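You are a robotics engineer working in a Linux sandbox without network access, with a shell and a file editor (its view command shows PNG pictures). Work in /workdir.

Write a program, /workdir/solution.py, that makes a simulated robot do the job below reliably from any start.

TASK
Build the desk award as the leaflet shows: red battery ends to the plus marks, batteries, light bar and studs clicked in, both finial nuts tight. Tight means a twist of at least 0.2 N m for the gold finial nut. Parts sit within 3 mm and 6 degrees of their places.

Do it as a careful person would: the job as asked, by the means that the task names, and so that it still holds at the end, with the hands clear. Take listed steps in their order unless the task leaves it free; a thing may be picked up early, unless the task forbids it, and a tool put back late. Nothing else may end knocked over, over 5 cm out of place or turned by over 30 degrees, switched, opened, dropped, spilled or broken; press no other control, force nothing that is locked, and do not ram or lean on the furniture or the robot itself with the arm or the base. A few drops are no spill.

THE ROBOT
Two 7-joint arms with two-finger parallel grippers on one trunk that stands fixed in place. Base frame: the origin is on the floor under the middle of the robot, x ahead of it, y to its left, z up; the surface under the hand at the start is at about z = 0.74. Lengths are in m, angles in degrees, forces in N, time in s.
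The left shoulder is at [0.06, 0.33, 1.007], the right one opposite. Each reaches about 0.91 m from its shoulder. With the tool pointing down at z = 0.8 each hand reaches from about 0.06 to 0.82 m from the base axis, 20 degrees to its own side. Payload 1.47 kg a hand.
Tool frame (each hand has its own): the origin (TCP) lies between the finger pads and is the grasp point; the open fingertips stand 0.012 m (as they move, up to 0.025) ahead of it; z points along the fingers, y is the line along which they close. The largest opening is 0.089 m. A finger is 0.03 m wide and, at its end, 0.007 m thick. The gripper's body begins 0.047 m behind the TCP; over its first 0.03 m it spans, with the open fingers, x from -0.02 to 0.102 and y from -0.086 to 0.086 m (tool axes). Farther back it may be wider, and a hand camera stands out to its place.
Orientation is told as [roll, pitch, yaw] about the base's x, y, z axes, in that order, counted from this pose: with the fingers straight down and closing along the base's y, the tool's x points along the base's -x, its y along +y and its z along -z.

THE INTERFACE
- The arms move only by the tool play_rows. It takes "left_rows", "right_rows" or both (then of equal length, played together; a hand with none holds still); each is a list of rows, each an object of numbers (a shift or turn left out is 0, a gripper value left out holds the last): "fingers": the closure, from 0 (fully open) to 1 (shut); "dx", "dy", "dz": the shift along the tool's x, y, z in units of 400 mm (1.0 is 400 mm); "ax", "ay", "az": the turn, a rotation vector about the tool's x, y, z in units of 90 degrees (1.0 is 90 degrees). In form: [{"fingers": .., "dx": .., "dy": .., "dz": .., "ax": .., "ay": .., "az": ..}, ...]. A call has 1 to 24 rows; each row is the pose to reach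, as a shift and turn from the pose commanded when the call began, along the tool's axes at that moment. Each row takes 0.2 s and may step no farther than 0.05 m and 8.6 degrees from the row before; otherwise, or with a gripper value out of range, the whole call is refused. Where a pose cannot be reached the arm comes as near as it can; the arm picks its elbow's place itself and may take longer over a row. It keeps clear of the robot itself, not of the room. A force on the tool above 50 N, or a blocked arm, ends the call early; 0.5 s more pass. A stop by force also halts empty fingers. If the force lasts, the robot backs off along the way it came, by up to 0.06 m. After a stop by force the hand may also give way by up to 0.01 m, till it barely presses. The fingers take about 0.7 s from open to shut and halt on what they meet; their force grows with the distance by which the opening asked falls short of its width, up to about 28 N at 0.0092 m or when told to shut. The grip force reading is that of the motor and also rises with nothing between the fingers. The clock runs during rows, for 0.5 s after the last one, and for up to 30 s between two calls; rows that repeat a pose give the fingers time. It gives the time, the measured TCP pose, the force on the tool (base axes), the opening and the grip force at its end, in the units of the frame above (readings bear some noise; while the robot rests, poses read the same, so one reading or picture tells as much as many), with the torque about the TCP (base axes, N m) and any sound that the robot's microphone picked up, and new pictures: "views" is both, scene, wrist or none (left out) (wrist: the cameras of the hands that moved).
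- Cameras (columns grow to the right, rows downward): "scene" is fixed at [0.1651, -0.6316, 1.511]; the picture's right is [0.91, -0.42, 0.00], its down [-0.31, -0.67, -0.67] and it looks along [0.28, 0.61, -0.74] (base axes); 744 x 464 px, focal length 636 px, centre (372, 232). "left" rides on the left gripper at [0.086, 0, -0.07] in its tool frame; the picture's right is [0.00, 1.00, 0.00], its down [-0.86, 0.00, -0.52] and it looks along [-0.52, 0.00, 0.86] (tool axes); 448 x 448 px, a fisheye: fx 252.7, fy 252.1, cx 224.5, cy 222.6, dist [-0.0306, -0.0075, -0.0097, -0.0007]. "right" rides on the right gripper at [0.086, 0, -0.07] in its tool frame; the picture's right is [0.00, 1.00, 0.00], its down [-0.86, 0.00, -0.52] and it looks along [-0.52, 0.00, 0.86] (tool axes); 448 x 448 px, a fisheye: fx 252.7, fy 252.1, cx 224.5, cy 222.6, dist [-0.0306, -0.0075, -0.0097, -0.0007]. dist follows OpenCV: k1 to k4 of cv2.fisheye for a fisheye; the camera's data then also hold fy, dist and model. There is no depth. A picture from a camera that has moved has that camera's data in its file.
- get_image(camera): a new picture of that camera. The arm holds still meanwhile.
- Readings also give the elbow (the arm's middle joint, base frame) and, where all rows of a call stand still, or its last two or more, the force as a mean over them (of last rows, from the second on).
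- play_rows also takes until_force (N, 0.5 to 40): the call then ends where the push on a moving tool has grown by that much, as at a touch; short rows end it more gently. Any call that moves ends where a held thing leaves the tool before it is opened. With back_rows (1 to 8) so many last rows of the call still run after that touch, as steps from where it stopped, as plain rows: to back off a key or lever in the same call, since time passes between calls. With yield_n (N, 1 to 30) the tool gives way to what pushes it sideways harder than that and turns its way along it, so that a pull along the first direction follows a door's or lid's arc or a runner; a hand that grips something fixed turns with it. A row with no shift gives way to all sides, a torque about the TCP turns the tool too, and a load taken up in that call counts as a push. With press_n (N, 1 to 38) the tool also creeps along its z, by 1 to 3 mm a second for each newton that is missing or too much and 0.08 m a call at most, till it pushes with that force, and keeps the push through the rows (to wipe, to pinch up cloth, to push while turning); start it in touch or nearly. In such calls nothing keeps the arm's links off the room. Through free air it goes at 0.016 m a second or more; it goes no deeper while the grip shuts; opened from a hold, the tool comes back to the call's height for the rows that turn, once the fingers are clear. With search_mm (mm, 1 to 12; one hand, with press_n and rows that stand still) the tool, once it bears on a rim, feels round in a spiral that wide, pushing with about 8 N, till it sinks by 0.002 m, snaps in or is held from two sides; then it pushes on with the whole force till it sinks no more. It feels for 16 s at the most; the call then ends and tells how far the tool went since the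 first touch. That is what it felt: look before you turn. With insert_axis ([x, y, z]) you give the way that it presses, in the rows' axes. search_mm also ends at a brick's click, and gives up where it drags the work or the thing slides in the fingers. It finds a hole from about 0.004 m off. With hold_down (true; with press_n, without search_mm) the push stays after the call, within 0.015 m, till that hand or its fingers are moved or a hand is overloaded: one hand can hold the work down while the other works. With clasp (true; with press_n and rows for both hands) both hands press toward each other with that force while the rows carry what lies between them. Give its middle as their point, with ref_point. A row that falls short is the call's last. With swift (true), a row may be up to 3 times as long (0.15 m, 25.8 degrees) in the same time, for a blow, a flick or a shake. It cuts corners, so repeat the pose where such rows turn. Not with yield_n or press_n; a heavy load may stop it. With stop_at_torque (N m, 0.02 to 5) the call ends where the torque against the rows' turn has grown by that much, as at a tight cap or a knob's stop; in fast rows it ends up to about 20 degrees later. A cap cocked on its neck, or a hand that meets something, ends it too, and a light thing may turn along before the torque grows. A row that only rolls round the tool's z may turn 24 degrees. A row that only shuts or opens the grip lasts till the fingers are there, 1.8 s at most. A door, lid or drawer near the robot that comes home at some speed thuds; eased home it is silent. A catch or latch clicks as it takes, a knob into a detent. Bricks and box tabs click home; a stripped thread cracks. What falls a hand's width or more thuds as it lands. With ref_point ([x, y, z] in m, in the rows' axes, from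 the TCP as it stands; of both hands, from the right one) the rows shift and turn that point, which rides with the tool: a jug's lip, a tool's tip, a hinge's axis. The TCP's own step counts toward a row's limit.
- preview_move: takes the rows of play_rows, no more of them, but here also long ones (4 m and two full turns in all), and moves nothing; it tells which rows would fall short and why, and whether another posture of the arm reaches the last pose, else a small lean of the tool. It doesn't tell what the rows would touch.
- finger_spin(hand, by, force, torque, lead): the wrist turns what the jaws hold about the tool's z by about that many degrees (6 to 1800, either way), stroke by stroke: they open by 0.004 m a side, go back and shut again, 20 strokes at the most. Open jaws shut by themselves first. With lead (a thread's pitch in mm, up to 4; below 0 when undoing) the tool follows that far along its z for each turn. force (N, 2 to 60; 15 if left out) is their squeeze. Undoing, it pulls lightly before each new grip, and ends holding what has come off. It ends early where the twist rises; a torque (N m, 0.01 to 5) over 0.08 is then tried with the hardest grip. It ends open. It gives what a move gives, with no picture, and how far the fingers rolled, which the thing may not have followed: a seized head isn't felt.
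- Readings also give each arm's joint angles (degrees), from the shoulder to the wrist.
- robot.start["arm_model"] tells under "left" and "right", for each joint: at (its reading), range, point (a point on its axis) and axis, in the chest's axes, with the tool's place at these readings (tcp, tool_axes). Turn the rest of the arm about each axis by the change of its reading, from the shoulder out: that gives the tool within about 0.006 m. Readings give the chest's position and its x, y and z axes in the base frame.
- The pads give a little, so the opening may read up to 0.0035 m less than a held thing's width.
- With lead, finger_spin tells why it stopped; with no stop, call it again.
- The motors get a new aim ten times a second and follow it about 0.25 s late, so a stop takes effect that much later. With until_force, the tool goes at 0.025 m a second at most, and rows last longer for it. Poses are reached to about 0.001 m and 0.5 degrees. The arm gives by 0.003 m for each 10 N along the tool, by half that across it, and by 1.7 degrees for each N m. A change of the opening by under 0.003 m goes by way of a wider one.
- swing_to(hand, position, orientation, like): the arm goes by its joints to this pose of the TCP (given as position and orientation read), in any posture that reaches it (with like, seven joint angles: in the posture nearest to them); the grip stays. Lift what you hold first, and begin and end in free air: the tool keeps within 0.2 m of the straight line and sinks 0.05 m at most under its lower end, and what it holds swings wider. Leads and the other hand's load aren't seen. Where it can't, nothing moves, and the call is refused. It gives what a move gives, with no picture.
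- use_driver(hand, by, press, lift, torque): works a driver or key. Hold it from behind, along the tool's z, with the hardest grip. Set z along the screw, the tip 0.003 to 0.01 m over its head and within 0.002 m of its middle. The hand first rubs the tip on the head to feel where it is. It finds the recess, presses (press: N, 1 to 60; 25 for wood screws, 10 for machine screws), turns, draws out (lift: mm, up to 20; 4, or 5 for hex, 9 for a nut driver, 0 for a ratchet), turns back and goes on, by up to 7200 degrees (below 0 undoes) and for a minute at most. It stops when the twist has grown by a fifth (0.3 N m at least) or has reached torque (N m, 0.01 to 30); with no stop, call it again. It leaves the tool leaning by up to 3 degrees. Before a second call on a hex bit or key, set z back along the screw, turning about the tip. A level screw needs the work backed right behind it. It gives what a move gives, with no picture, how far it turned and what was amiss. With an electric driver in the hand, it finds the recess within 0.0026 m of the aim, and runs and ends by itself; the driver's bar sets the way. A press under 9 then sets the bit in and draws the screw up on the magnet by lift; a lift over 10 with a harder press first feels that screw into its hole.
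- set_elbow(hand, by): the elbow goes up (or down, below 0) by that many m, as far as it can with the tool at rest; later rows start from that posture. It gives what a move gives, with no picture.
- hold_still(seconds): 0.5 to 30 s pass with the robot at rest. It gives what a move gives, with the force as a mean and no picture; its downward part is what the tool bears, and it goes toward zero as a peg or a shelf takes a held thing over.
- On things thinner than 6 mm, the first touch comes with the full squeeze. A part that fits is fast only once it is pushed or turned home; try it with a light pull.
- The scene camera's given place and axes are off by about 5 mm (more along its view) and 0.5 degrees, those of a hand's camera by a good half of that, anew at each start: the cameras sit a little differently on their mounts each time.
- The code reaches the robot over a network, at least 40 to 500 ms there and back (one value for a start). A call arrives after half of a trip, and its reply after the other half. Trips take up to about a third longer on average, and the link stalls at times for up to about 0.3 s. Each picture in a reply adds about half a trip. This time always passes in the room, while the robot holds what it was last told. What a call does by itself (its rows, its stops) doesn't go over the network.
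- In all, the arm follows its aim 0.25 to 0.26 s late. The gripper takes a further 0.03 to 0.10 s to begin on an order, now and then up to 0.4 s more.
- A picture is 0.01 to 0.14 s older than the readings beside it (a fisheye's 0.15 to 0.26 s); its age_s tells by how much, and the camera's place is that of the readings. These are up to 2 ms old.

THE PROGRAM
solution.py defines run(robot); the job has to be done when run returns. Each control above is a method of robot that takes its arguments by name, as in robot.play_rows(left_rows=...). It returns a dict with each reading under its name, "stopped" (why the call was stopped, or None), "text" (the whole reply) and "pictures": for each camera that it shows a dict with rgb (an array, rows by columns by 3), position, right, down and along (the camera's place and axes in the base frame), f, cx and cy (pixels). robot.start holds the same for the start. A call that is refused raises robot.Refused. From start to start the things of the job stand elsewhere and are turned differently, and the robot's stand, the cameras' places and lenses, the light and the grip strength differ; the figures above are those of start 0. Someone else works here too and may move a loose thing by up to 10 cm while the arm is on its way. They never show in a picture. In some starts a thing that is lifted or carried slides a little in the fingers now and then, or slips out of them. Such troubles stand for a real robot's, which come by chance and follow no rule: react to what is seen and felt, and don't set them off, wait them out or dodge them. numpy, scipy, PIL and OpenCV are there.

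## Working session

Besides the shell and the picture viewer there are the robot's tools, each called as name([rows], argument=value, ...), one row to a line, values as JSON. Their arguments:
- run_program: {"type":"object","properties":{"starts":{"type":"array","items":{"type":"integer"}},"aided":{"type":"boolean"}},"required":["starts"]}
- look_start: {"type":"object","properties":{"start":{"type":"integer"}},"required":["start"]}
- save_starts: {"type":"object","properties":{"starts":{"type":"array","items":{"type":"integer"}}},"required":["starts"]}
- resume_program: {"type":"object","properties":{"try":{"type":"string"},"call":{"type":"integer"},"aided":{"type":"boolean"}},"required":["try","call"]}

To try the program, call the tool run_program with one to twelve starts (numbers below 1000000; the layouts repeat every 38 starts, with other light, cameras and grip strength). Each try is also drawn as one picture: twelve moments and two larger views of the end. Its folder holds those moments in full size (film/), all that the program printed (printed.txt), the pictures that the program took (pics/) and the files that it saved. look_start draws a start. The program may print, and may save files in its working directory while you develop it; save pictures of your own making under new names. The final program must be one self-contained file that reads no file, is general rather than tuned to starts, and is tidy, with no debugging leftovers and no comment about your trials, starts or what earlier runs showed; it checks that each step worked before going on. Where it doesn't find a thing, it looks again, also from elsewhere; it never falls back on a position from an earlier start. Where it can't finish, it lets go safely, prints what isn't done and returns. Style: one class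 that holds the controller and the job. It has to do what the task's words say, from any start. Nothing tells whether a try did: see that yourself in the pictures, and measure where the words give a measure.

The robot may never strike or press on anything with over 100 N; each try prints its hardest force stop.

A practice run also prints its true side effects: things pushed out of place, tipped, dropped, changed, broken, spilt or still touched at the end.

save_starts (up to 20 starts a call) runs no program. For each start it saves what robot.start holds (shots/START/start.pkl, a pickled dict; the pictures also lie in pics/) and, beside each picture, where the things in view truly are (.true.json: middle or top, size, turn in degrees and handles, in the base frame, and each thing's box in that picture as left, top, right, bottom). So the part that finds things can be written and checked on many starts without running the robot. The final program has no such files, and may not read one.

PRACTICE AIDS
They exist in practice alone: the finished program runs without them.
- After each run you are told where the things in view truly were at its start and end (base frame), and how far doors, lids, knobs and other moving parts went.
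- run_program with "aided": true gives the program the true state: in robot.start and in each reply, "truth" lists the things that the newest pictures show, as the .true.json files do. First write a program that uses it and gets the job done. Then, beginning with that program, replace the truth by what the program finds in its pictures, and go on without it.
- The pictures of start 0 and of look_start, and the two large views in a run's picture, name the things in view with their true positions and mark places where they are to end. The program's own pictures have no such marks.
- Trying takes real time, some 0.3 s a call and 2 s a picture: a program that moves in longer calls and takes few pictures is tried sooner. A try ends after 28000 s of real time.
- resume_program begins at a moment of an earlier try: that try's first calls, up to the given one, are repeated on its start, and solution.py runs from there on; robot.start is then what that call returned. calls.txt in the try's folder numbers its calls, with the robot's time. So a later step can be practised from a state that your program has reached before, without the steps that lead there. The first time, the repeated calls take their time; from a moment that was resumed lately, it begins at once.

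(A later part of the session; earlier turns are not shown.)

run_program(starts=[53,54,55,56,57,58,59,60,61,62,63,64], aided=true)

```text
start 53: the program ran to its end; ended at 158 s after 52 calls; force stops 0; side effects: none; picture: runs/011_start53/film.png
truly, at the start (base frame, m): maple battery cover middle [0.26, 0.416, 0.757], turned 89.0 degrees; grooved maple pillar middle [0.505, -0.11, 0.809], turned -90.0 degrees; grooved maple pillar middle [0.505, -0.18, 0.809], turned 90.0 degrees; blue play panel middle [0.499, 0.33, 0.784], turned -90.0 degrees; walnut middle rail middle [0.321, 0.267, 0.755], turned -168.0 degrees; gold name panel middle [0.567, 0.385, 0.759], turned 109.0 degrees; walnut top beam middle [0.303, 0.08, 0.756], turned -90.0 degrees; gold star crest middle [0.45, -0.25, 0.78], turned -90.0 degrees; green battery cell middle [0.319, -0.111, 0.756], turned 24.0 degrees; green battery cell middle [0.249, 0.036, 0.756], turned 17.0 degrees; green battery cell middle [0.394, -0.143, 0.756], turned 88.0 degrees; blue star stud middle [0.295, -0.186, 0.754], turned 5.0 degrees; blue star stud middle [0.283, -0.297, 0.751], turned 1.0 degrees; blue star stud middle [0.328, -0.057, 0.754], turned 15.0 degrees; gold finial nut middle [0.227, -0.044, 0.763], turned 124.0 degrees; gold finial nut middle [0.224, -0.195, 0.763], turned -94.0 degrees
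truly, at the end (base frame, m): maple battery cover middle [0.26, 0.416, 0.757], turned 89.0 degrees; grooved maple pillar middle [0.505, -0.11, 0.809], turned -90.0 degrees; grooved maple pillar middle [0.505, -0.18, 0.809], turned 90.0 degrees; blue play panel middle [0.499, 0.33, 0.784], turned -90.0 degrees; walnut middle rail middle [0.321, 0.267, 0.755], turned -168.0 degrees; gold name panel middle [0.567, 0.385, 0.759], turned 109.0 degrees; walnut top beam middle [0.303, 0.08, 0.756], turned -90.0 degrees; gold star crest middle [0.45, -0.25, 0.78], turned -90.0 degrees; green battery cell middle [0.319, -0.111, 0.756], turned 24.0 degrees; green battery cell middle [0.249, 0.036, 0.756], turned 17.0 degrees; green battery cell middle [0.394, -0.143, 0.756], turned 88.0 degrees; blue star stud middle [0.295, -0.186, 0.754], turned 5.0 degrees; blue star stud middle [0.283, -0.297, 0.751], turned 1.0 degrees; blue star stud middle [0.328, -0.057, 0.754], turned 15.0 degrees; gold finial nut middle [0.227, -0.044, 0.763], turned 124.0 degrees; gold finial nut middle [0.224, -0.195, 0.763], turned -94.0 degrees

start 54: the program ran to its end; ended at 166 s after 49 calls; force stops 0; side effects: none; picture: runs/011_start54/film.png
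truly, at the start (base frame, m): maple battery cover middle [0.37, 0.18, 0.76], turned -90.0 degrees; grooved maple pillar middle [0.605, -0.26, 0.809], turned -90.0 degrees; grooved maple pillar middle [0.605, -0.33, 0.809], turned 90.0 degrees; blue play panel middle [0.599, 0.18, 0.784], turned -90.0 degrees; walnut middle rail middle [0.483, 0.206, 0.755], turned 92.0 degrees; gold name panel middle [0.682, 0.212, 0.759], turned 127.0 degrees; walnut top beam middle [0.403, -0.07, 0.756], turned -90.0 degrees; gold star crest middle [0.55, -0.4, 0.78], turned -90.0 degrees; green battery cell middle [0.346, -0.348, 0.756], turned -56.0 degrees; green battery cell middle [0.327, -0.243, 0.756], turned 77.0 degrees; green battery cell middle [0.348, -0.174, 0.756], turned 2.0 degrees; blue star stud middle [0.378, -0.21, 0.754], turned -2.0 degrees; blue star stud middle [0.35, -0.419, 0.754], turned 71.0 degrees; blue star stud middle [0.45, -0.331, 0.754], turned -58.0 degrees; gold finial nut middle [0.429, -0.258, 0.763], turned -148.0 degrees; gold finial nut middle [0.567, -0.527, 0.754], turned 132.0 degrees
truly, at the end (base frame, m): maple battery cover middle [0.37, 0.18, 0.76], turned -90.0 degrees; grooved maple pillar middle [0.605, -0.26, 0.809], turned -90.0 degrees; grooved maple pillar middle [0.605, -0.33, 0.809], turned 90.0 degrees; blue play panel middle [0.599, 0.18, 0.784], turned -90.0 degrees; walnut middle rail middle [0.483, 0.206, 0.755], turned 92.0 degrees; gold name panel middle [0.682, 0.212, 0.759], turned 127.0 degrees; walnut top beam middle [0.403, -0.07, 0.756], turned -90.0 degrees; gold star crest middle [0.55, -0.4, 0.78], turned -90.0 degrees; green battery cell middle [0.346, -0.348, 0.756], turned -56.0 degrees; green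 battery cell middle [0.327, -0.243, 0.756], turned 77.0 degrees; green battery cell middle [0.348, -0.174, 0.756], turned 2.0 degrees; blue star stud middle [0.408, -0.206, 0.754], turned 0.0 degrees; blue star stud middle [0.35, -0.419, 0.754], turned 71.0 degrees; blue star stud middle [0.45, -0.331, 0.754], turned -58.0 degrees; gold finial nut middle [0.429, -0.258, 0.763], turned -148.0 degrees; gold finial nut middle [0.567, -0.527, 0.754], turned 132.0 degrees

start 55: the program ran to its end; ended at 152 s after 51 calls; force stops 0; side effects: none; picture: runs/011_start55/film.png
truly, at the start (base frame, m): maple battery cover middle [0.32, 0.23, 0.76], turned -90.0 degrees; grooved maple pillar middle [0.555, -0.21, 0.809], turned -90.0 degrees; grooved maple pillar middle [0.555, -0.28, 0.809], turned 90.0 degrees; blue play panel middle [0.549, 0.23, 0.784], turned -90.0 degrees; walnut middle rail middle [0.51, 0.201, 0.755], turned -88.0 degrees; gold name panel middle [0.638, 0.21, 0.759], turned -112.0 degrees; walnut top beam middle [0.353, -0.02, 0.756], turned -90.0 degrees; gold star crest middle [0.5, -0.35, 0.78], turned -90.0 degrees; green battery cell middle [0.291, -0.326, 0.756], turned 155.0 degrees; green battery cell middle [0.571, -0.405, 0.752], turned -73.0 degrees; green battery cell middle [0.433, -0.245, 0.756], turned -118.0 degrees; blue star stud middle [0.429, -0.381, 0.754], turned -166.0 degrees; blue star stud middle [0.376, -0.369, 0.754], turned 19.0 degrees; blue star stud middle [0.502, -0.26, 0.754], turned -45.0 degrees; gold finial nut middle [0.549, -0.332, 0.763], turned 34.0 degrees; gold finial nut middle [0.41, -0.465, 0.754], turned -53.0 degrees
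truly, at the end (base frame, m): maple battery cover middle [0.32, 0.23, 0.76], turned -90.0 degrees; grooved maple pillar middle [0.555, -0.21, 0.809], turned -90.0 degrees; grooved maple pillar middle [0.555, -0.28, 0.809], turned 90.0 degrees; blue play panel middle [0.549, 0.23, 0.784], turned -90.0 degrees; walnut middle rail middle [0.51, 0.201, 0.755], turned -88.0 degrees; gold name panel middle [0.638, 0.21, 0.759], turned -112.0 degrees; walnut top beam middle [0.353, -0.02, 0.756], turned -90.0 degrees; gold star crest middle [0.5, -0.35, 0.78], turned -90.0 degrees; green battery cell middle [0.291, -0.326, 0.756], turned 155.0 degrees; green battery cell middle [0.571, -0.405, 0.752], turned -73.0 degrees; green battery cell middle [0.433, -0.245, 0.756], turned -118.0 degrees; blue star stud middle [0.429, -0.381, 0.754], turned -166.0 degrees; blue star stud middle [0.376, -0.369, 0.754], turned 19.0 degrees; blue star stud middle [0.487, -0.2, 0.754], turned -50.0 degrees; gold finial nut middle [0.549, -0.332, 0.763], turned 34.0 degrees; gold finial nut middle [0.41, -0.465, 0.754], turned -53.0 degrees

start 56: the program ran to its end; ended at 140 s after 47 calls; force stops 0; side effects: none; picture: runs/011_start56/film.png
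truly, at the start (base frame, m): maple battery cover middle [0.27, 0.23, 0.76], turned -90.0 degrees; grooved maple pillar middle [0.505, -0.21, 0.809], turned -90.0 degrees; grooved maple pillar middle [0.505, -0.28, 0.809], turned 90.0 degrees; blue play panel middle [0.499, 0.23, 0.784], turned -90.0 degrees; walnut middle rail middle [0.583, 0.248, 0.755], turned 27.0 degrees; gold name panel middle [0.358, 0.215, 0.759], turned 106.0 degrees; walnut top beam middle [0.318, -0.018, 0.756], turned 79.0 degrees; gold star crest middle [0.45, -0.35, 0.78], turned -90.0 degrees; green battery cell middle [0.28, -0.169, 0.756], turned 28.0 degrees; green battery cell middle [0.496, -0.379, 0.756], turned -4.0 degrees; green battery cell middle [0.279, -0.392, 0.755], turned -105.0 degrees; blue star stud middle [0.199, -0.153, 0.745], turned 105.0 degrees; blue star stud middle [0.199, -0.218, 0.745], turned 153.0 degrees; blue star stud middle [0.403, -0.264, 0.754], turned -120.0 degrees; gold finial nut middle [0.452, -0.213, 0.763], turned -36.0 degrees; gold finial nut middle [0.358, -0.379, 0.763], turned -20.0 degrees
truly, at the end (base frame, m): maple battery cover middle [0.27, 0.23, 0.76], turned -90.0 degrees; grooved maple pillar middle [0.505, -0.21, 0.809], turned -90.0 degrees; grooved maple pillar middle [0.505, -0.28, 0.809], turned 90.0 degrees; blue play panel middle [0.499, 0.23, 0.784], turned -90.0 degrees; walnut middle rail middle [0.583, 0.248, 0.755], turned 27.0 degrees; gold name panel middle [0.358, 0.215, 0.759], turned 106.0 degrees; walnut top beam middle [0.257, -0.004, 0.756], turned 78.0 degrees; gold star crest middle [0.45, -0.35, 0.78], turned -90.0 degrees; green battery cell middle [0.28, -0.169, 0.756], turned 28.0 degrees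; green battery cell middle [0.496, -0.379, 0.756], turned -4.0 degrees; green battery cell middle [0.279, -0.392, 0.755], turned -105.0 degrees; blue star stud middle [0.199, -0.153, 0.745], turned 105.0 degrees; blue star stud middle [0.199, -0.218, 0.745], turned 153.0 degrees; blue star stud middle [0.403, -0.264, 0.754], turned -120.0 degrees; gold finial nut middle [0.452, -0.213, 0.763], turned -36.0 degrees; gold finial nut middle [0.358, -0.379, 0.763], turned -20.0 degrees

start 57: the program ran to its end; ended at 151 s after 50 calls; force stops 0; side effects: none; picture: runs/011_start57/film.png
truly, at the start (base frame, m): maple battery cover middle [0.42, 0.38, 0.76], turned -90.0 degrees; grooved maple pillar middle [0.655, -0.06, 0.809], turned -90.0 degrees; grooved maple pillar middle [0.655, -0.13, 0.809], turned 90.0 degrees; blue play panel middle [0.649, 0.38, 0.784], turned -90.0 degrees; walnut middle rail middle [0.754, 0.283, 0.755], turned 133.0 degrees; gold name panel middle [0.565, 0.335, 0.759], turned -87.0 degrees; walnut top beam middle [0.453, 0.13, 0.756], turned -90.0 degrees; gold star crest middle [0.6, -0.2, 0.78], turned -90.0 degrees; green battery cell middle [0.57, -0.17, 0.756], turned 94.0 degrees; green battery cell middle [0.609, -0.023, 0.756], turned -175.0 degrees; green battery cell middle [0.546, -0.046, 0.756], turned -46.0 degrees; blue star stud middle [0.367, 0.121, 0.754], turned 32.0 degrees; blue star stud middle [0.359, -0.195, 0.752], turned 173.0 degrees; blue star stud middle [0.354, -0.047, 0.752], turned 100.0 degrees; gold finial nut middle [0.53, -0.276, 0.754], turned -173.0 degrees; gold finial nut middle [0.494, -0.331, 0.754], turned 103.0 degrees
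truly, at the end (base frame, m): maple battery cover middle [0.42, 0.38, 0.76], turned -90.0 degrees; grooved maple pillar middle [0.655, -0.06, 0.809], turned -90.0 degrees; grooved maple pillar middle [0.655, -0.13, 0.809], turned 90.0 degrees; blue play panel middle [0.649, 0.38, 0.784], turned -90.0 degrees; walnut middle rail middle [0.754, 0.283, 0.755], turned 133.0 degrees; gold name panel middle [0.565, 0.335, 0.759], turned -87.0 degrees; walnut top beam middle [0.453, 0.13, 0.756], turned -90.0 degrees; gold star crest middle [0.6, -0.2, 0.78], turned -90.0 degrees; green battery cell middle [0.57, -0.17, 0.756], turned 94.0 degrees; green battery cell middle [0.609, -0.023, 0.756], turned -175.0 degrees; green battery cell middle [0.546, -0.046, 0.756], turned -46.0 degrees; blue star stud middle [0.367, 0.121, 0.754], turned 32.0 degrees; blue star stud middle [0.359, -0.195, 0.752], turned 173.0 degrees; blue star stud middle [0.354, -0.047, 0.752], turned 100.0 degrees; gold finial nut middle [0.53, -0.276, 0.754], turned -173.0 degrees; gold finial nut middle [0.494, -0.331, 0.754], turned 103.0 degrees

start 58: the program ran to its end; ended at 163 s after 48 calls; force stops 0; side effects: none; picture: runs/011_start58/film.png
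truly, at the start (base frame, m): maple battery cover middle [0.32, 0.28, 0.76], turned -90.0 degrees; grooved maple pillar middle [0.555, -0.16, 0.809], turned -90.0 degrees; grooved maple pillar middle [0.555, -0.23, 0.809], turned 90.0 degrees; blue play panel middle [0.549, 0.28, 0.784], turned -90.0 degrees; walnut middle rail middle [0.615, 0.27, 0.755], turned 69.0 degrees; gold name panel middle [0.52, 0.177, 0.759], turned -174.0 degrees; walnut top beam middle [0.353, 0.03, 0.756], turned -90.0 degrees; gold star crest middle [0.5, -0.3, 0.78], turned -90.0 degrees; green battery cell middle [0.347, -0.369, 0.747], turned 51.0 degrees; green battery cell middle [0.275, -0.093, 0.756], turned -153.0 degrees; green battery cell middle [0.259, -0.346, 0.747], turned 152.0 degrees; blue star stud middle [0.614, -0.382, 0.745], turned -61.0 degrees; blue star stud middle [0.37, -0.241, 0.754], turned 93.0 degrees; blue star stud middle [0.41, -0.113, 0.754], turned 164.0 degrees; gold finial nut middle [0.297, -0.219, 0.763], turned 75.0 degrees; gold finial nut middle [0.403, -0.321, 0.763], turned 21.0 degrees
truly, at the end (base frame, m): maple battery cover middle [0.32, 0.28, 0.76], turned -90.0 degrees; grooved maple pillar middle [0.555, -0.16, 0.809], turned -90.0 degrees; grooved maple pillar middle [0.555, -0.23, 0.809], turned 90.0 degrees; blue play panel middle [0.549, 0.28, 0.784], turned -90.0 degrees; walnut middle rail middle [0.615, 0.27, 0.755], turned 69.0 degrees; gold name panel middle [0.52, 0.177, 0.759], turned -174.0 degrees; walnut top beam middle [0.353, 0.03, 0.756], turned -90.0 degrees; gold star crest middle [0.5, -0.3, 0.78], turned -90.0 degrees; green battery cell middle [0.347, -0.369, 0.747], turned 51.0 degrees; green battery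 cell middle [0.275, -0.093, 0.756], turned -153.0 degrees; green battery cell middle [0.259, -0.346, 0.747], turned 152.0 degrees; blue star stud middle [0.614, -0.382, 0.745], turned -61.0 degrees; blue star stud middle [0.37, -0.241, 0.754], turned 93.0 degrees; blue star stud middle [0.41, -0.113, 0.754], turned 164.0 degrees; gold finial nut middle [0.297, -0.219, 0.763], turned 75.0 degrees; gold finial nut middle [0.403, -0.321, 0.763], turned 21.0 degrees

start 59: the program ran to its end; ended at 148 s after 48 calls; force stops 0; side effects: none; picture: runs/011_start59/film.png
truly, at the start (base frame, m): maple battery cover middle [0.364, 0.313, 0.757], turned 93.0 degrees; grooved maple pillar middle [0.605, -0.21, 0.809], turned -90.0 degrees; grooved maple pillar middle [0.605, -0.28, 0.809], turned 90.0 degrees; blue play panel middle [0.599, 0.23, 0.784], turned -90.0 degrees; walnut middle rail middle [0.558, 0.14, 0.755], turned -180.0 degrees; gold name panel middle [0.362, 0.151, 0.759], turned -11.0 degrees; walnut top beam middle [0.403, -0.02, 0.756], turned -90.0 degrees; gold star crest middle [0.55, -0.35, 0.78], turned -90.0 degrees; green battery cell middle [0.471, -0.358, 0.756], turned 156.0 degrees; green battery cell middle [0.507, -0.45, 0.747], turned -91.0 degrees; green battery cell middle [0.468, -0.27, 0.756], turned 12.0 degrees; blue star stud middle [0.331, -0.398, 0.751], turned -100.0 degrees; blue star stud middle [0.6, -0.424, 0.745], turned -9.0 degrees; blue star stud middle [0.396, -0.364, 0.754], turned -93.0 degrees; gold finial nut middle [0.471, -0.216, 0.763], turned 24.0 degrees; gold finial nut middle [0.329, -0.167, 0.763], turned 23.0 degrees
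truly, at the end (base frame, m): maple battery cover middle [0.364, 0.313, 0.757], turned 93.0 degrees; grooved maple pillar middle [0.605, -0.21, 0.809], turned -90.0 degrees; grooved maple pillar middle [0.605, -0.28, 0.809], turned 90.0 degrees; blue play panel middle [0.599, 0.23, 0.784], turned -90.0 degrees; walnut middle rail middle [0.616, 0.129, 0.755], turned 180.0 degrees; gold name panel middle [0.362, 0.151, 0.759], turned -11.0 degrees; walnut top beam middle [0.403, -0.02, 0.756], turned -90.0 degrees; gold star crest middle [0.55, -0.35, 0.78], turned -90.0 degrees; green battery cell middle [0.471, -0.358, 0.756], turned 156.0 degrees; green battery cell middle [0.507, -0.45, 0.747], turned -91.0 degrees; green battery cell middle [0.468, -0.27, 0.756], turned 12.0 degrees; blue star stud middle [0.331, -0.398, 0.751], turned -100.0 degrees; blue star stud middle [0.6, -0.424, 0.745], turned -9.0 degrees; blue star stud middle [0.396, -0.364, 0.754], turned -93.0 degrees; gold finial nut middle [0.471, -0.216, 0.763], turned 24.0 degrees; gold finial nut middle [0.329, -0.167, 0.763], turned 23.0 degrees

start 60: the program ran to its end; ended at 160 s after 47 calls; force stops 0; side effects: none; picture: runs/011_start60/film.png
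truly, at the start (base frame, m): maple battery cover middle [0.37, 0.23, 0.76], turned -90.0 degrees; grooved maple pillar middle [0.605, -0.21, 0.809], turned -90.0 degrees; grooved maple pillar middle [0.605, -0.28, 0.809], turned 90.0 degrees; blue play panel middle [0.599, 0.23, 0.784], turned -90.0 degrees; walnut middle rail middle [0.693, 0.17, 0.755], turned 24.0 degrees; gold name panel middle [0.478, 0.238, 0.759], turned -117.0 degrees; walnut top beam middle [0.403, -0.02, 0.756], turned -90.0 degrees; gold star crest middle [0.55, -0.35, 0.78], turned -90.0 degrees; green battery cell middle [0.343, -0.18, 0.756], turned -171.0 degrees; green battery cell middle [0.554, -0.27, 0.756], turned -79.0 degrees; green battery cell middle [0.399, -0.389, 0.756], turned -170.0 degrees; blue star stud middle [0.382, -0.298, 0.754], turned -157.0 degrees; blue star stud middle [0.389, -0.437, 0.745], turned 136.0 degrees; blue star stud middle [0.323, -0.077, 0.754], turned 76.0 degrees; gold finial nut middle [0.521, -0.413, 0.754], turned 42.0 degrees; gold finial nut middle [0.537, -0.208, 0.763], turned -27.0 degrees
truly, at the end (base frame, m): maple battery cover middle [0.37, 0.23, 0.76], turned -90.0 degrees; grooved maple pillar middle [0.605, -0.21, 0.809], turned -90.0 degrees; grooved maple pillar middle [0.605, -0.28, 0.809], turned 90.0 degrees; blue play panel middle [0.599, 0.23, 0.784], turned -90.0 degrees; walnut middle rail middle [0.693, 0.17, 0.755], turned 24.0 degrees; gold name panel middle [0.478, 0.238, 0.759], turned -117.0 degrees; walnut top beam middle [0.403, -0.02, 0.756], turned -90.0 degrees; gold star crest middle [0.55, -0.35, 0.78], turned -90.0 degrees; green battery cell middle [0.343, -0.18, 0.756], turned -171.0 degrees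; green battery cell middle [0.554, -0.27, 0.756], turned -79.0 degrees; green battery cell middle [0.399, -0.389, 0.756], turned -170.0 degrees; blue star stud middle [0.382, -0.298, 0.754], turned -157.0 degrees; blue star stud middle [0.389, -0.437, 0.745], turned 136.0 degrees; gold finial nut middle [0.521, -0.413, 0.754], turned 42.0 degrees; gold finial nut middle [0.537, -0.208, 0.763], turned -27.0 degrees; white light bar middle [0.301, 0.186, 0.748], turned 90.0 degrees

start 61: the program ran to its end; ended at 178 s after 52 calls; force stops 0; side effects: none; picture: runs/011_start61/film.png
truly, at the start (base frame, m): maple battery cover middle [0.32, 0.18, 0.76], turned -90.0 degrees; grooved maple pillar middle [0.555, -0.26, 0.809], turned -90.0 degrees; grooved maple pillar middle [0.555, -0.33, 0.809], turned 90.0 degrees; blue play panel middle [0.549, 0.18, 0.784], turned -90.0 degrees; walnut middle rail middle [0.241, 0.099, 0.748], turned -84.0 degrees; gold name panel middle [0.645, 0.14, 0.759], turned -131.0 degrees; walnut top beam middle [0.353, -0.07, 0.756], turned -90.0 degrees; gold star crest middle [0.5, -0.4, 0.78], turned -90.0 degrees; green battery cell middle [0.267, -0.223, 0.756], turned 103.0 degrees; green battery cell middle [0.285, -0.485, 0.747], turned -51.0 degrees; green battery cell middle [0.468, -0.454, 0.753], turned 98.0 degrees; blue star stud middle [0.397, -0.4, 0.754], turned -64.0 degrees; blue star stud middle [0.302, -0.36, 0.754], turned 111.0 degrees; blue star stud middle [0.594, -0.487, 0.745], turned -64.0 degrees; gold finial nut middle [0.433, -0.305, 0.763], turned -67.0 degrees; gold finial nut middle [0.371, -0.216, 0.763], turned 173.0 degrees
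truly, at the end (base frame, m): maple battery cover middle [0.403, 0.173, 0.76], turned -95.0 degrees; grooved maple pillar middle [0.555, -0.26, 0.809], turned -90.0 degrees; grooved maple pillar middle [0.555, -0.33, 0.809], turned 90.0 degrees; blue play panel middle [0.549, 0.18, 0.784], turned -90.0 degrees; walnut middle rail middle [0.241, 0.099, 0.748], turned -84.0 degrees; gold name panel middle [0.645, 0.14, 0.759], turned -131.0 degrees; walnut top beam middle [0.353, -0.07, 0.756], turned -90.0 degrees; gold star crest middle [0.5, -0.4, 0.78], turned -90.0 degrees; green battery cell middle [0.267, -0.223, 0.756], turned 103.0 degrees; green battery cell middle [0.285, -0.485, 0.747], turned -51.0 degrees; green battery cell middle [0.468, -0.454, 0.753], turned 98.0 degrees; blue star stud middle [0.397, -0.4, 0.754], turned -64.0 degrees; blue star stud middle [0.302, -0.36, 0.754], turned 111.0 degrees; blue star stud middle [0.594, -0.487, 0.745], turned -64.0 degrees; gold finial nut middle [0.433, -0.305, 0.763], turned -67.0 degrees; gold finial nut middle [0.371, -0.216, 0.763], turned 173.0 degrees

start 62: the program ran to its end; ended at 140 s after 47 calls; force stops 0; side effects: none; picture: runs/011_start62/film.png
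truly, at the start (base frame, m): maple battery cover middle [0.422, 0.326, 0.757], turned -112.0 degrees; grooved maple pillar middle [0.655, -0.21, 0.809], turned -90.0 degrees; grooved maple pillar middle [0.655, -0.28, 0.809], turned 90.0 degrees; blue play panel middle [0.649, 0.23, 0.784], turned -90.0 degrees; walnut middle rail middle [0.469, 0.155, 0.755], turned 178.0 degrees; gold name panel middle [0.669, 0.0, 0.759], turned 84.0 degrees; walnut top beam middle [0.453, -0.02, 0.756], turned -90.0 degrees; gold star crest middle [0.6, -0.35, 0.78], turned -90.0 degrees; green battery cell middle [0.458, -0.268, 0.756], turned 47.0 degrees; green battery cell middle [0.465, -0.381, 0.756], turned -156.0 degrees; green battery cell middle [0.656, -0.38, 0.756], turned 41.0 degrees; blue star stud middle [0.489, -0.477, 0.745], turned 176.0 degrees; blue star stud middle [0.545, -0.167, 0.754], turned -58.0 degrees; blue star stud middle [0.358, -0.278, 0.751], turned 148.0 degrees; gold finial nut middle [0.541, -0.227, 0.763], turned 176.0 degrees; gold finial nut middle [0.528, -0.333, 0.763], turned 110.0 degrees
truly, at the end (base frame, m): maple battery cover middle [0.422, 0.326, 0.757], turned -112.0 degrees; grooved maple pillar middle [0.655, -0.21, 0.809], turned -90.0 degrees; grooved maple pillar middle [0.655, -0.28, 0.809], turned 90.0 degrees; blue play panel middle [0.649, 0.23, 0.784], turned -90.0 degrees; walnut middle rail middle [0.469, 0.155, 0.755], turned 178.0 degrees; gold name panel middle [0.669, 0.0, 0.759], turned 84.0 degrees; walnut top beam middle [0.453, -0.02, 0.756], turned -90.0 degrees; green battery cell middle [0.458, -0.268, 0.756], turned 47.0 degrees; green battery cell middle [0.465, -0.381, 0.756], turned -156.0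 degrees; blue star stud middle [0.489, -0.477, 0.745], turned 176.0 degrees; blue star stud middle [0.545, -0.167, 0.754], turned -58.0 degrees; blue star stud middle [0.358, -0.278, 0.751], turned 148.0 degrees; gold finial nut middle [0.541, -0.227, 0.763], turned 176.0 degrees; gold finial nut middle [0.528, -0.333, 0.763], turned 110.0 degrees; white light bar middle [0.381, -0.041, 0.757], turned -64.0 degrees; award work board middle [0.63, -0.02, 0.752], turned -90.0 degrees

start 63: the program ran to its end; ended at 170 s after 50 calls; force stops 0; side effects: none; picture: runs/011_start63/film.png
truly, at the start (base frame, m): maple battery cover middle [0.42, 0.28, 0.76], turned -90.0 degrees; grooved maple pillar middle [0.655, -0.16, 0.809], turned -90.0 degrees; grooved maple pillar middle [0.655, -0.23, 0.809], turned 90.0 degrees; blue play panel middle [0.649, 0.28, 0.784], turned -90.0 degrees; walnut middle rail middle [0.525, 0.311, 0.755], turned 69.0 degrees; gold name panel middle [0.751, 0.237, 0.759], turned -178.0 degrees; walnut top beam middle [0.453, 0.03, 0.756], turned -90.0 degrees; gold star crest middle [0.6, -0.3, 0.78], turned -90.0 degrees; green battery cell middle [0.484, -0.337, 0.756], turned -59.0 degrees; green battery cell middle [0.564, -0.114, 0.756], turned -1.0 degrees; green battery cell middle [0.531, -0.242, 0.756], turned -86.0 degrees; blue star stud middle [0.564, -0.333, 0.754], turned -163.0 degrees; blue star stud middle [0.612, -0.193, 0.754], turned -154.0 degrees; blue star stud middle [0.369, -0.349, 0.75], turned 110.0 degrees; gold finial nut middle [0.433, -0.16, 0.763], turned -136.0 degrees; gold finial nut middle [0.401, -0.212, 0.763], turned 116.0 degrees
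truly, at the end (base frame, m): maple battery cover middle [0.42, 0.28, 0.76], turned -90.0 degrees; grooved maple pillar middle [0.655, -0.16, 0.809], turned -90.0 degrees; grooved maple pillar middle [0.655, -0.23, 0.809], turned 90.0 degrees; blue play panel middle [0.649, 0.28, 0.784], turned -90.0 degrees; walnut middle rail middle [0.525, 0.311, 0.755], turned 69.0 degrees; gold name panel middle [0.751, 0.237, 0.759], turned -178.0 degrees; walnut top beam middle [0.453, 0.03, 0.756], turned -90.0 degrees; gold star crest middle [0.6, -0.3, 0.78], turned -90.0 degrees; green battery cell middle [0.484, -0.337, 0.756], turned -59.0 degrees; green battery cell middle [0.564, -0.114, 0.756], turned -1.0 degrees; green battery cell middle [0.531, -0.242, 0.756], turned -86.0 degrees; blue star stud middle [0.564, -0.333, 0.754], turned -163.0 degrees; blue star stud middle [0.612, -0.193, 0.754], turned -154.0 degrees; blue star stud middle [0.369, -0.349, 0.75], turned 110.0 degrees; gold finial nut middle [0.433, -0.16, 0.763], turned -136.0 degrees; gold finial nut middle [0.401, -0.212, 0.763], turned 116.0 degrees

start 64: the program ran to its end; ended at 156 s after 49 calls; force stops 0; side effects: none; picture: runs/011_start64/film.png
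truly, at the start (base frame, m): maple battery cover middle [0.295, 0.477, 0.757], turned 91.0 degrees; grooved maple pillar middle [0.505, -0.06, 0.809], turned -90.0 degrees; grooved maple pillar middle [0.505, -0.13, 0.809], turned 90.0 degrees; blue play panel middle [0.499, 0.38, 0.784], turned -90.0 degrees; walnut middle rail middle [0.304, 0.284, 0.755], turned -171.0 degrees; gold name panel middle [0.58, 0.258, 0.759], turned 11.0 degrees; walnut top beam middle [0.303, 0.13, 0.756], turned -90.0 degrees; gold star crest middle [0.45, -0.2, 0.78], turned -90.0 degrees; green battery cell middle [0.32, -0.272, 0.747], turned -2.0 degrees; green battery cell middle [0.227, 0.014, 0.756], turned -167.0 degrees; green battery cell middle [0.407, -0.029, 0.756], turned -149.0 degrees; blue star stud middle [0.439, -0.329, 0.745], turned -144.0 degrees; blue star stud middle [0.542, -0.272, 0.745], turned 125.0 degrees; blue star stud middle [0.209, 0.1, 0.752], turned 168.0 degrees; gold finial nut middle [0.234, -0.219, 0.763], turned 92.0 degrees; gold finial nut middle [0.516, 0.0, 0.763], turned 149.0 degrees
truly, at the end (base frame, m): maple battery cover middle [0.295, 0.477, 0.757], turned 91.0 degrees; grooved maple pillar middle [0.505, -0.06, 0.809], turned -90.0 degrees; grooved maple pillar middle [0.505, -0.13, 0.809], turned 90.0 degrees; blue play panel middle [0.499, 0.38, 0.784], turned -90.0 degrees; walnut middle rail middle [0.304, 0.284, 0.755], turned -171.0 degrees; gold name panel middle [0.58, 0.258, 0.759], turned 11.0 degrees; walnut top beam middle [0.303, 0.13, 0.756], turned -90.0 degrees; gold star crest middle [0.45, -0.2, 0.78], turned -90.0 degrees; green battery cell middle [0.32, -0.272, 0.747], turned -2.0 degrees; green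 battery cell middle [0.227, 0.014, 0.756], turned -167.0 degrees; green battery cell middle [0.407, -0.029, 0.756], turned -149.0 degrees; blue star stud middle [0.439, -0.329, 0.745], turned -144.0 degrees; blue star stud middle [0.542, -0.272, 0.745], turned 125.0 degrees; blue star stud middle [0.209, 0.1, 0.752], turned 168.0 degrees; gold finial nut middle [0.234, -0.219, 0.763], turned 92.0 degrees; gold finial nut middle [0.516, 0.0, 0.763], turned 149.0 degrees
```

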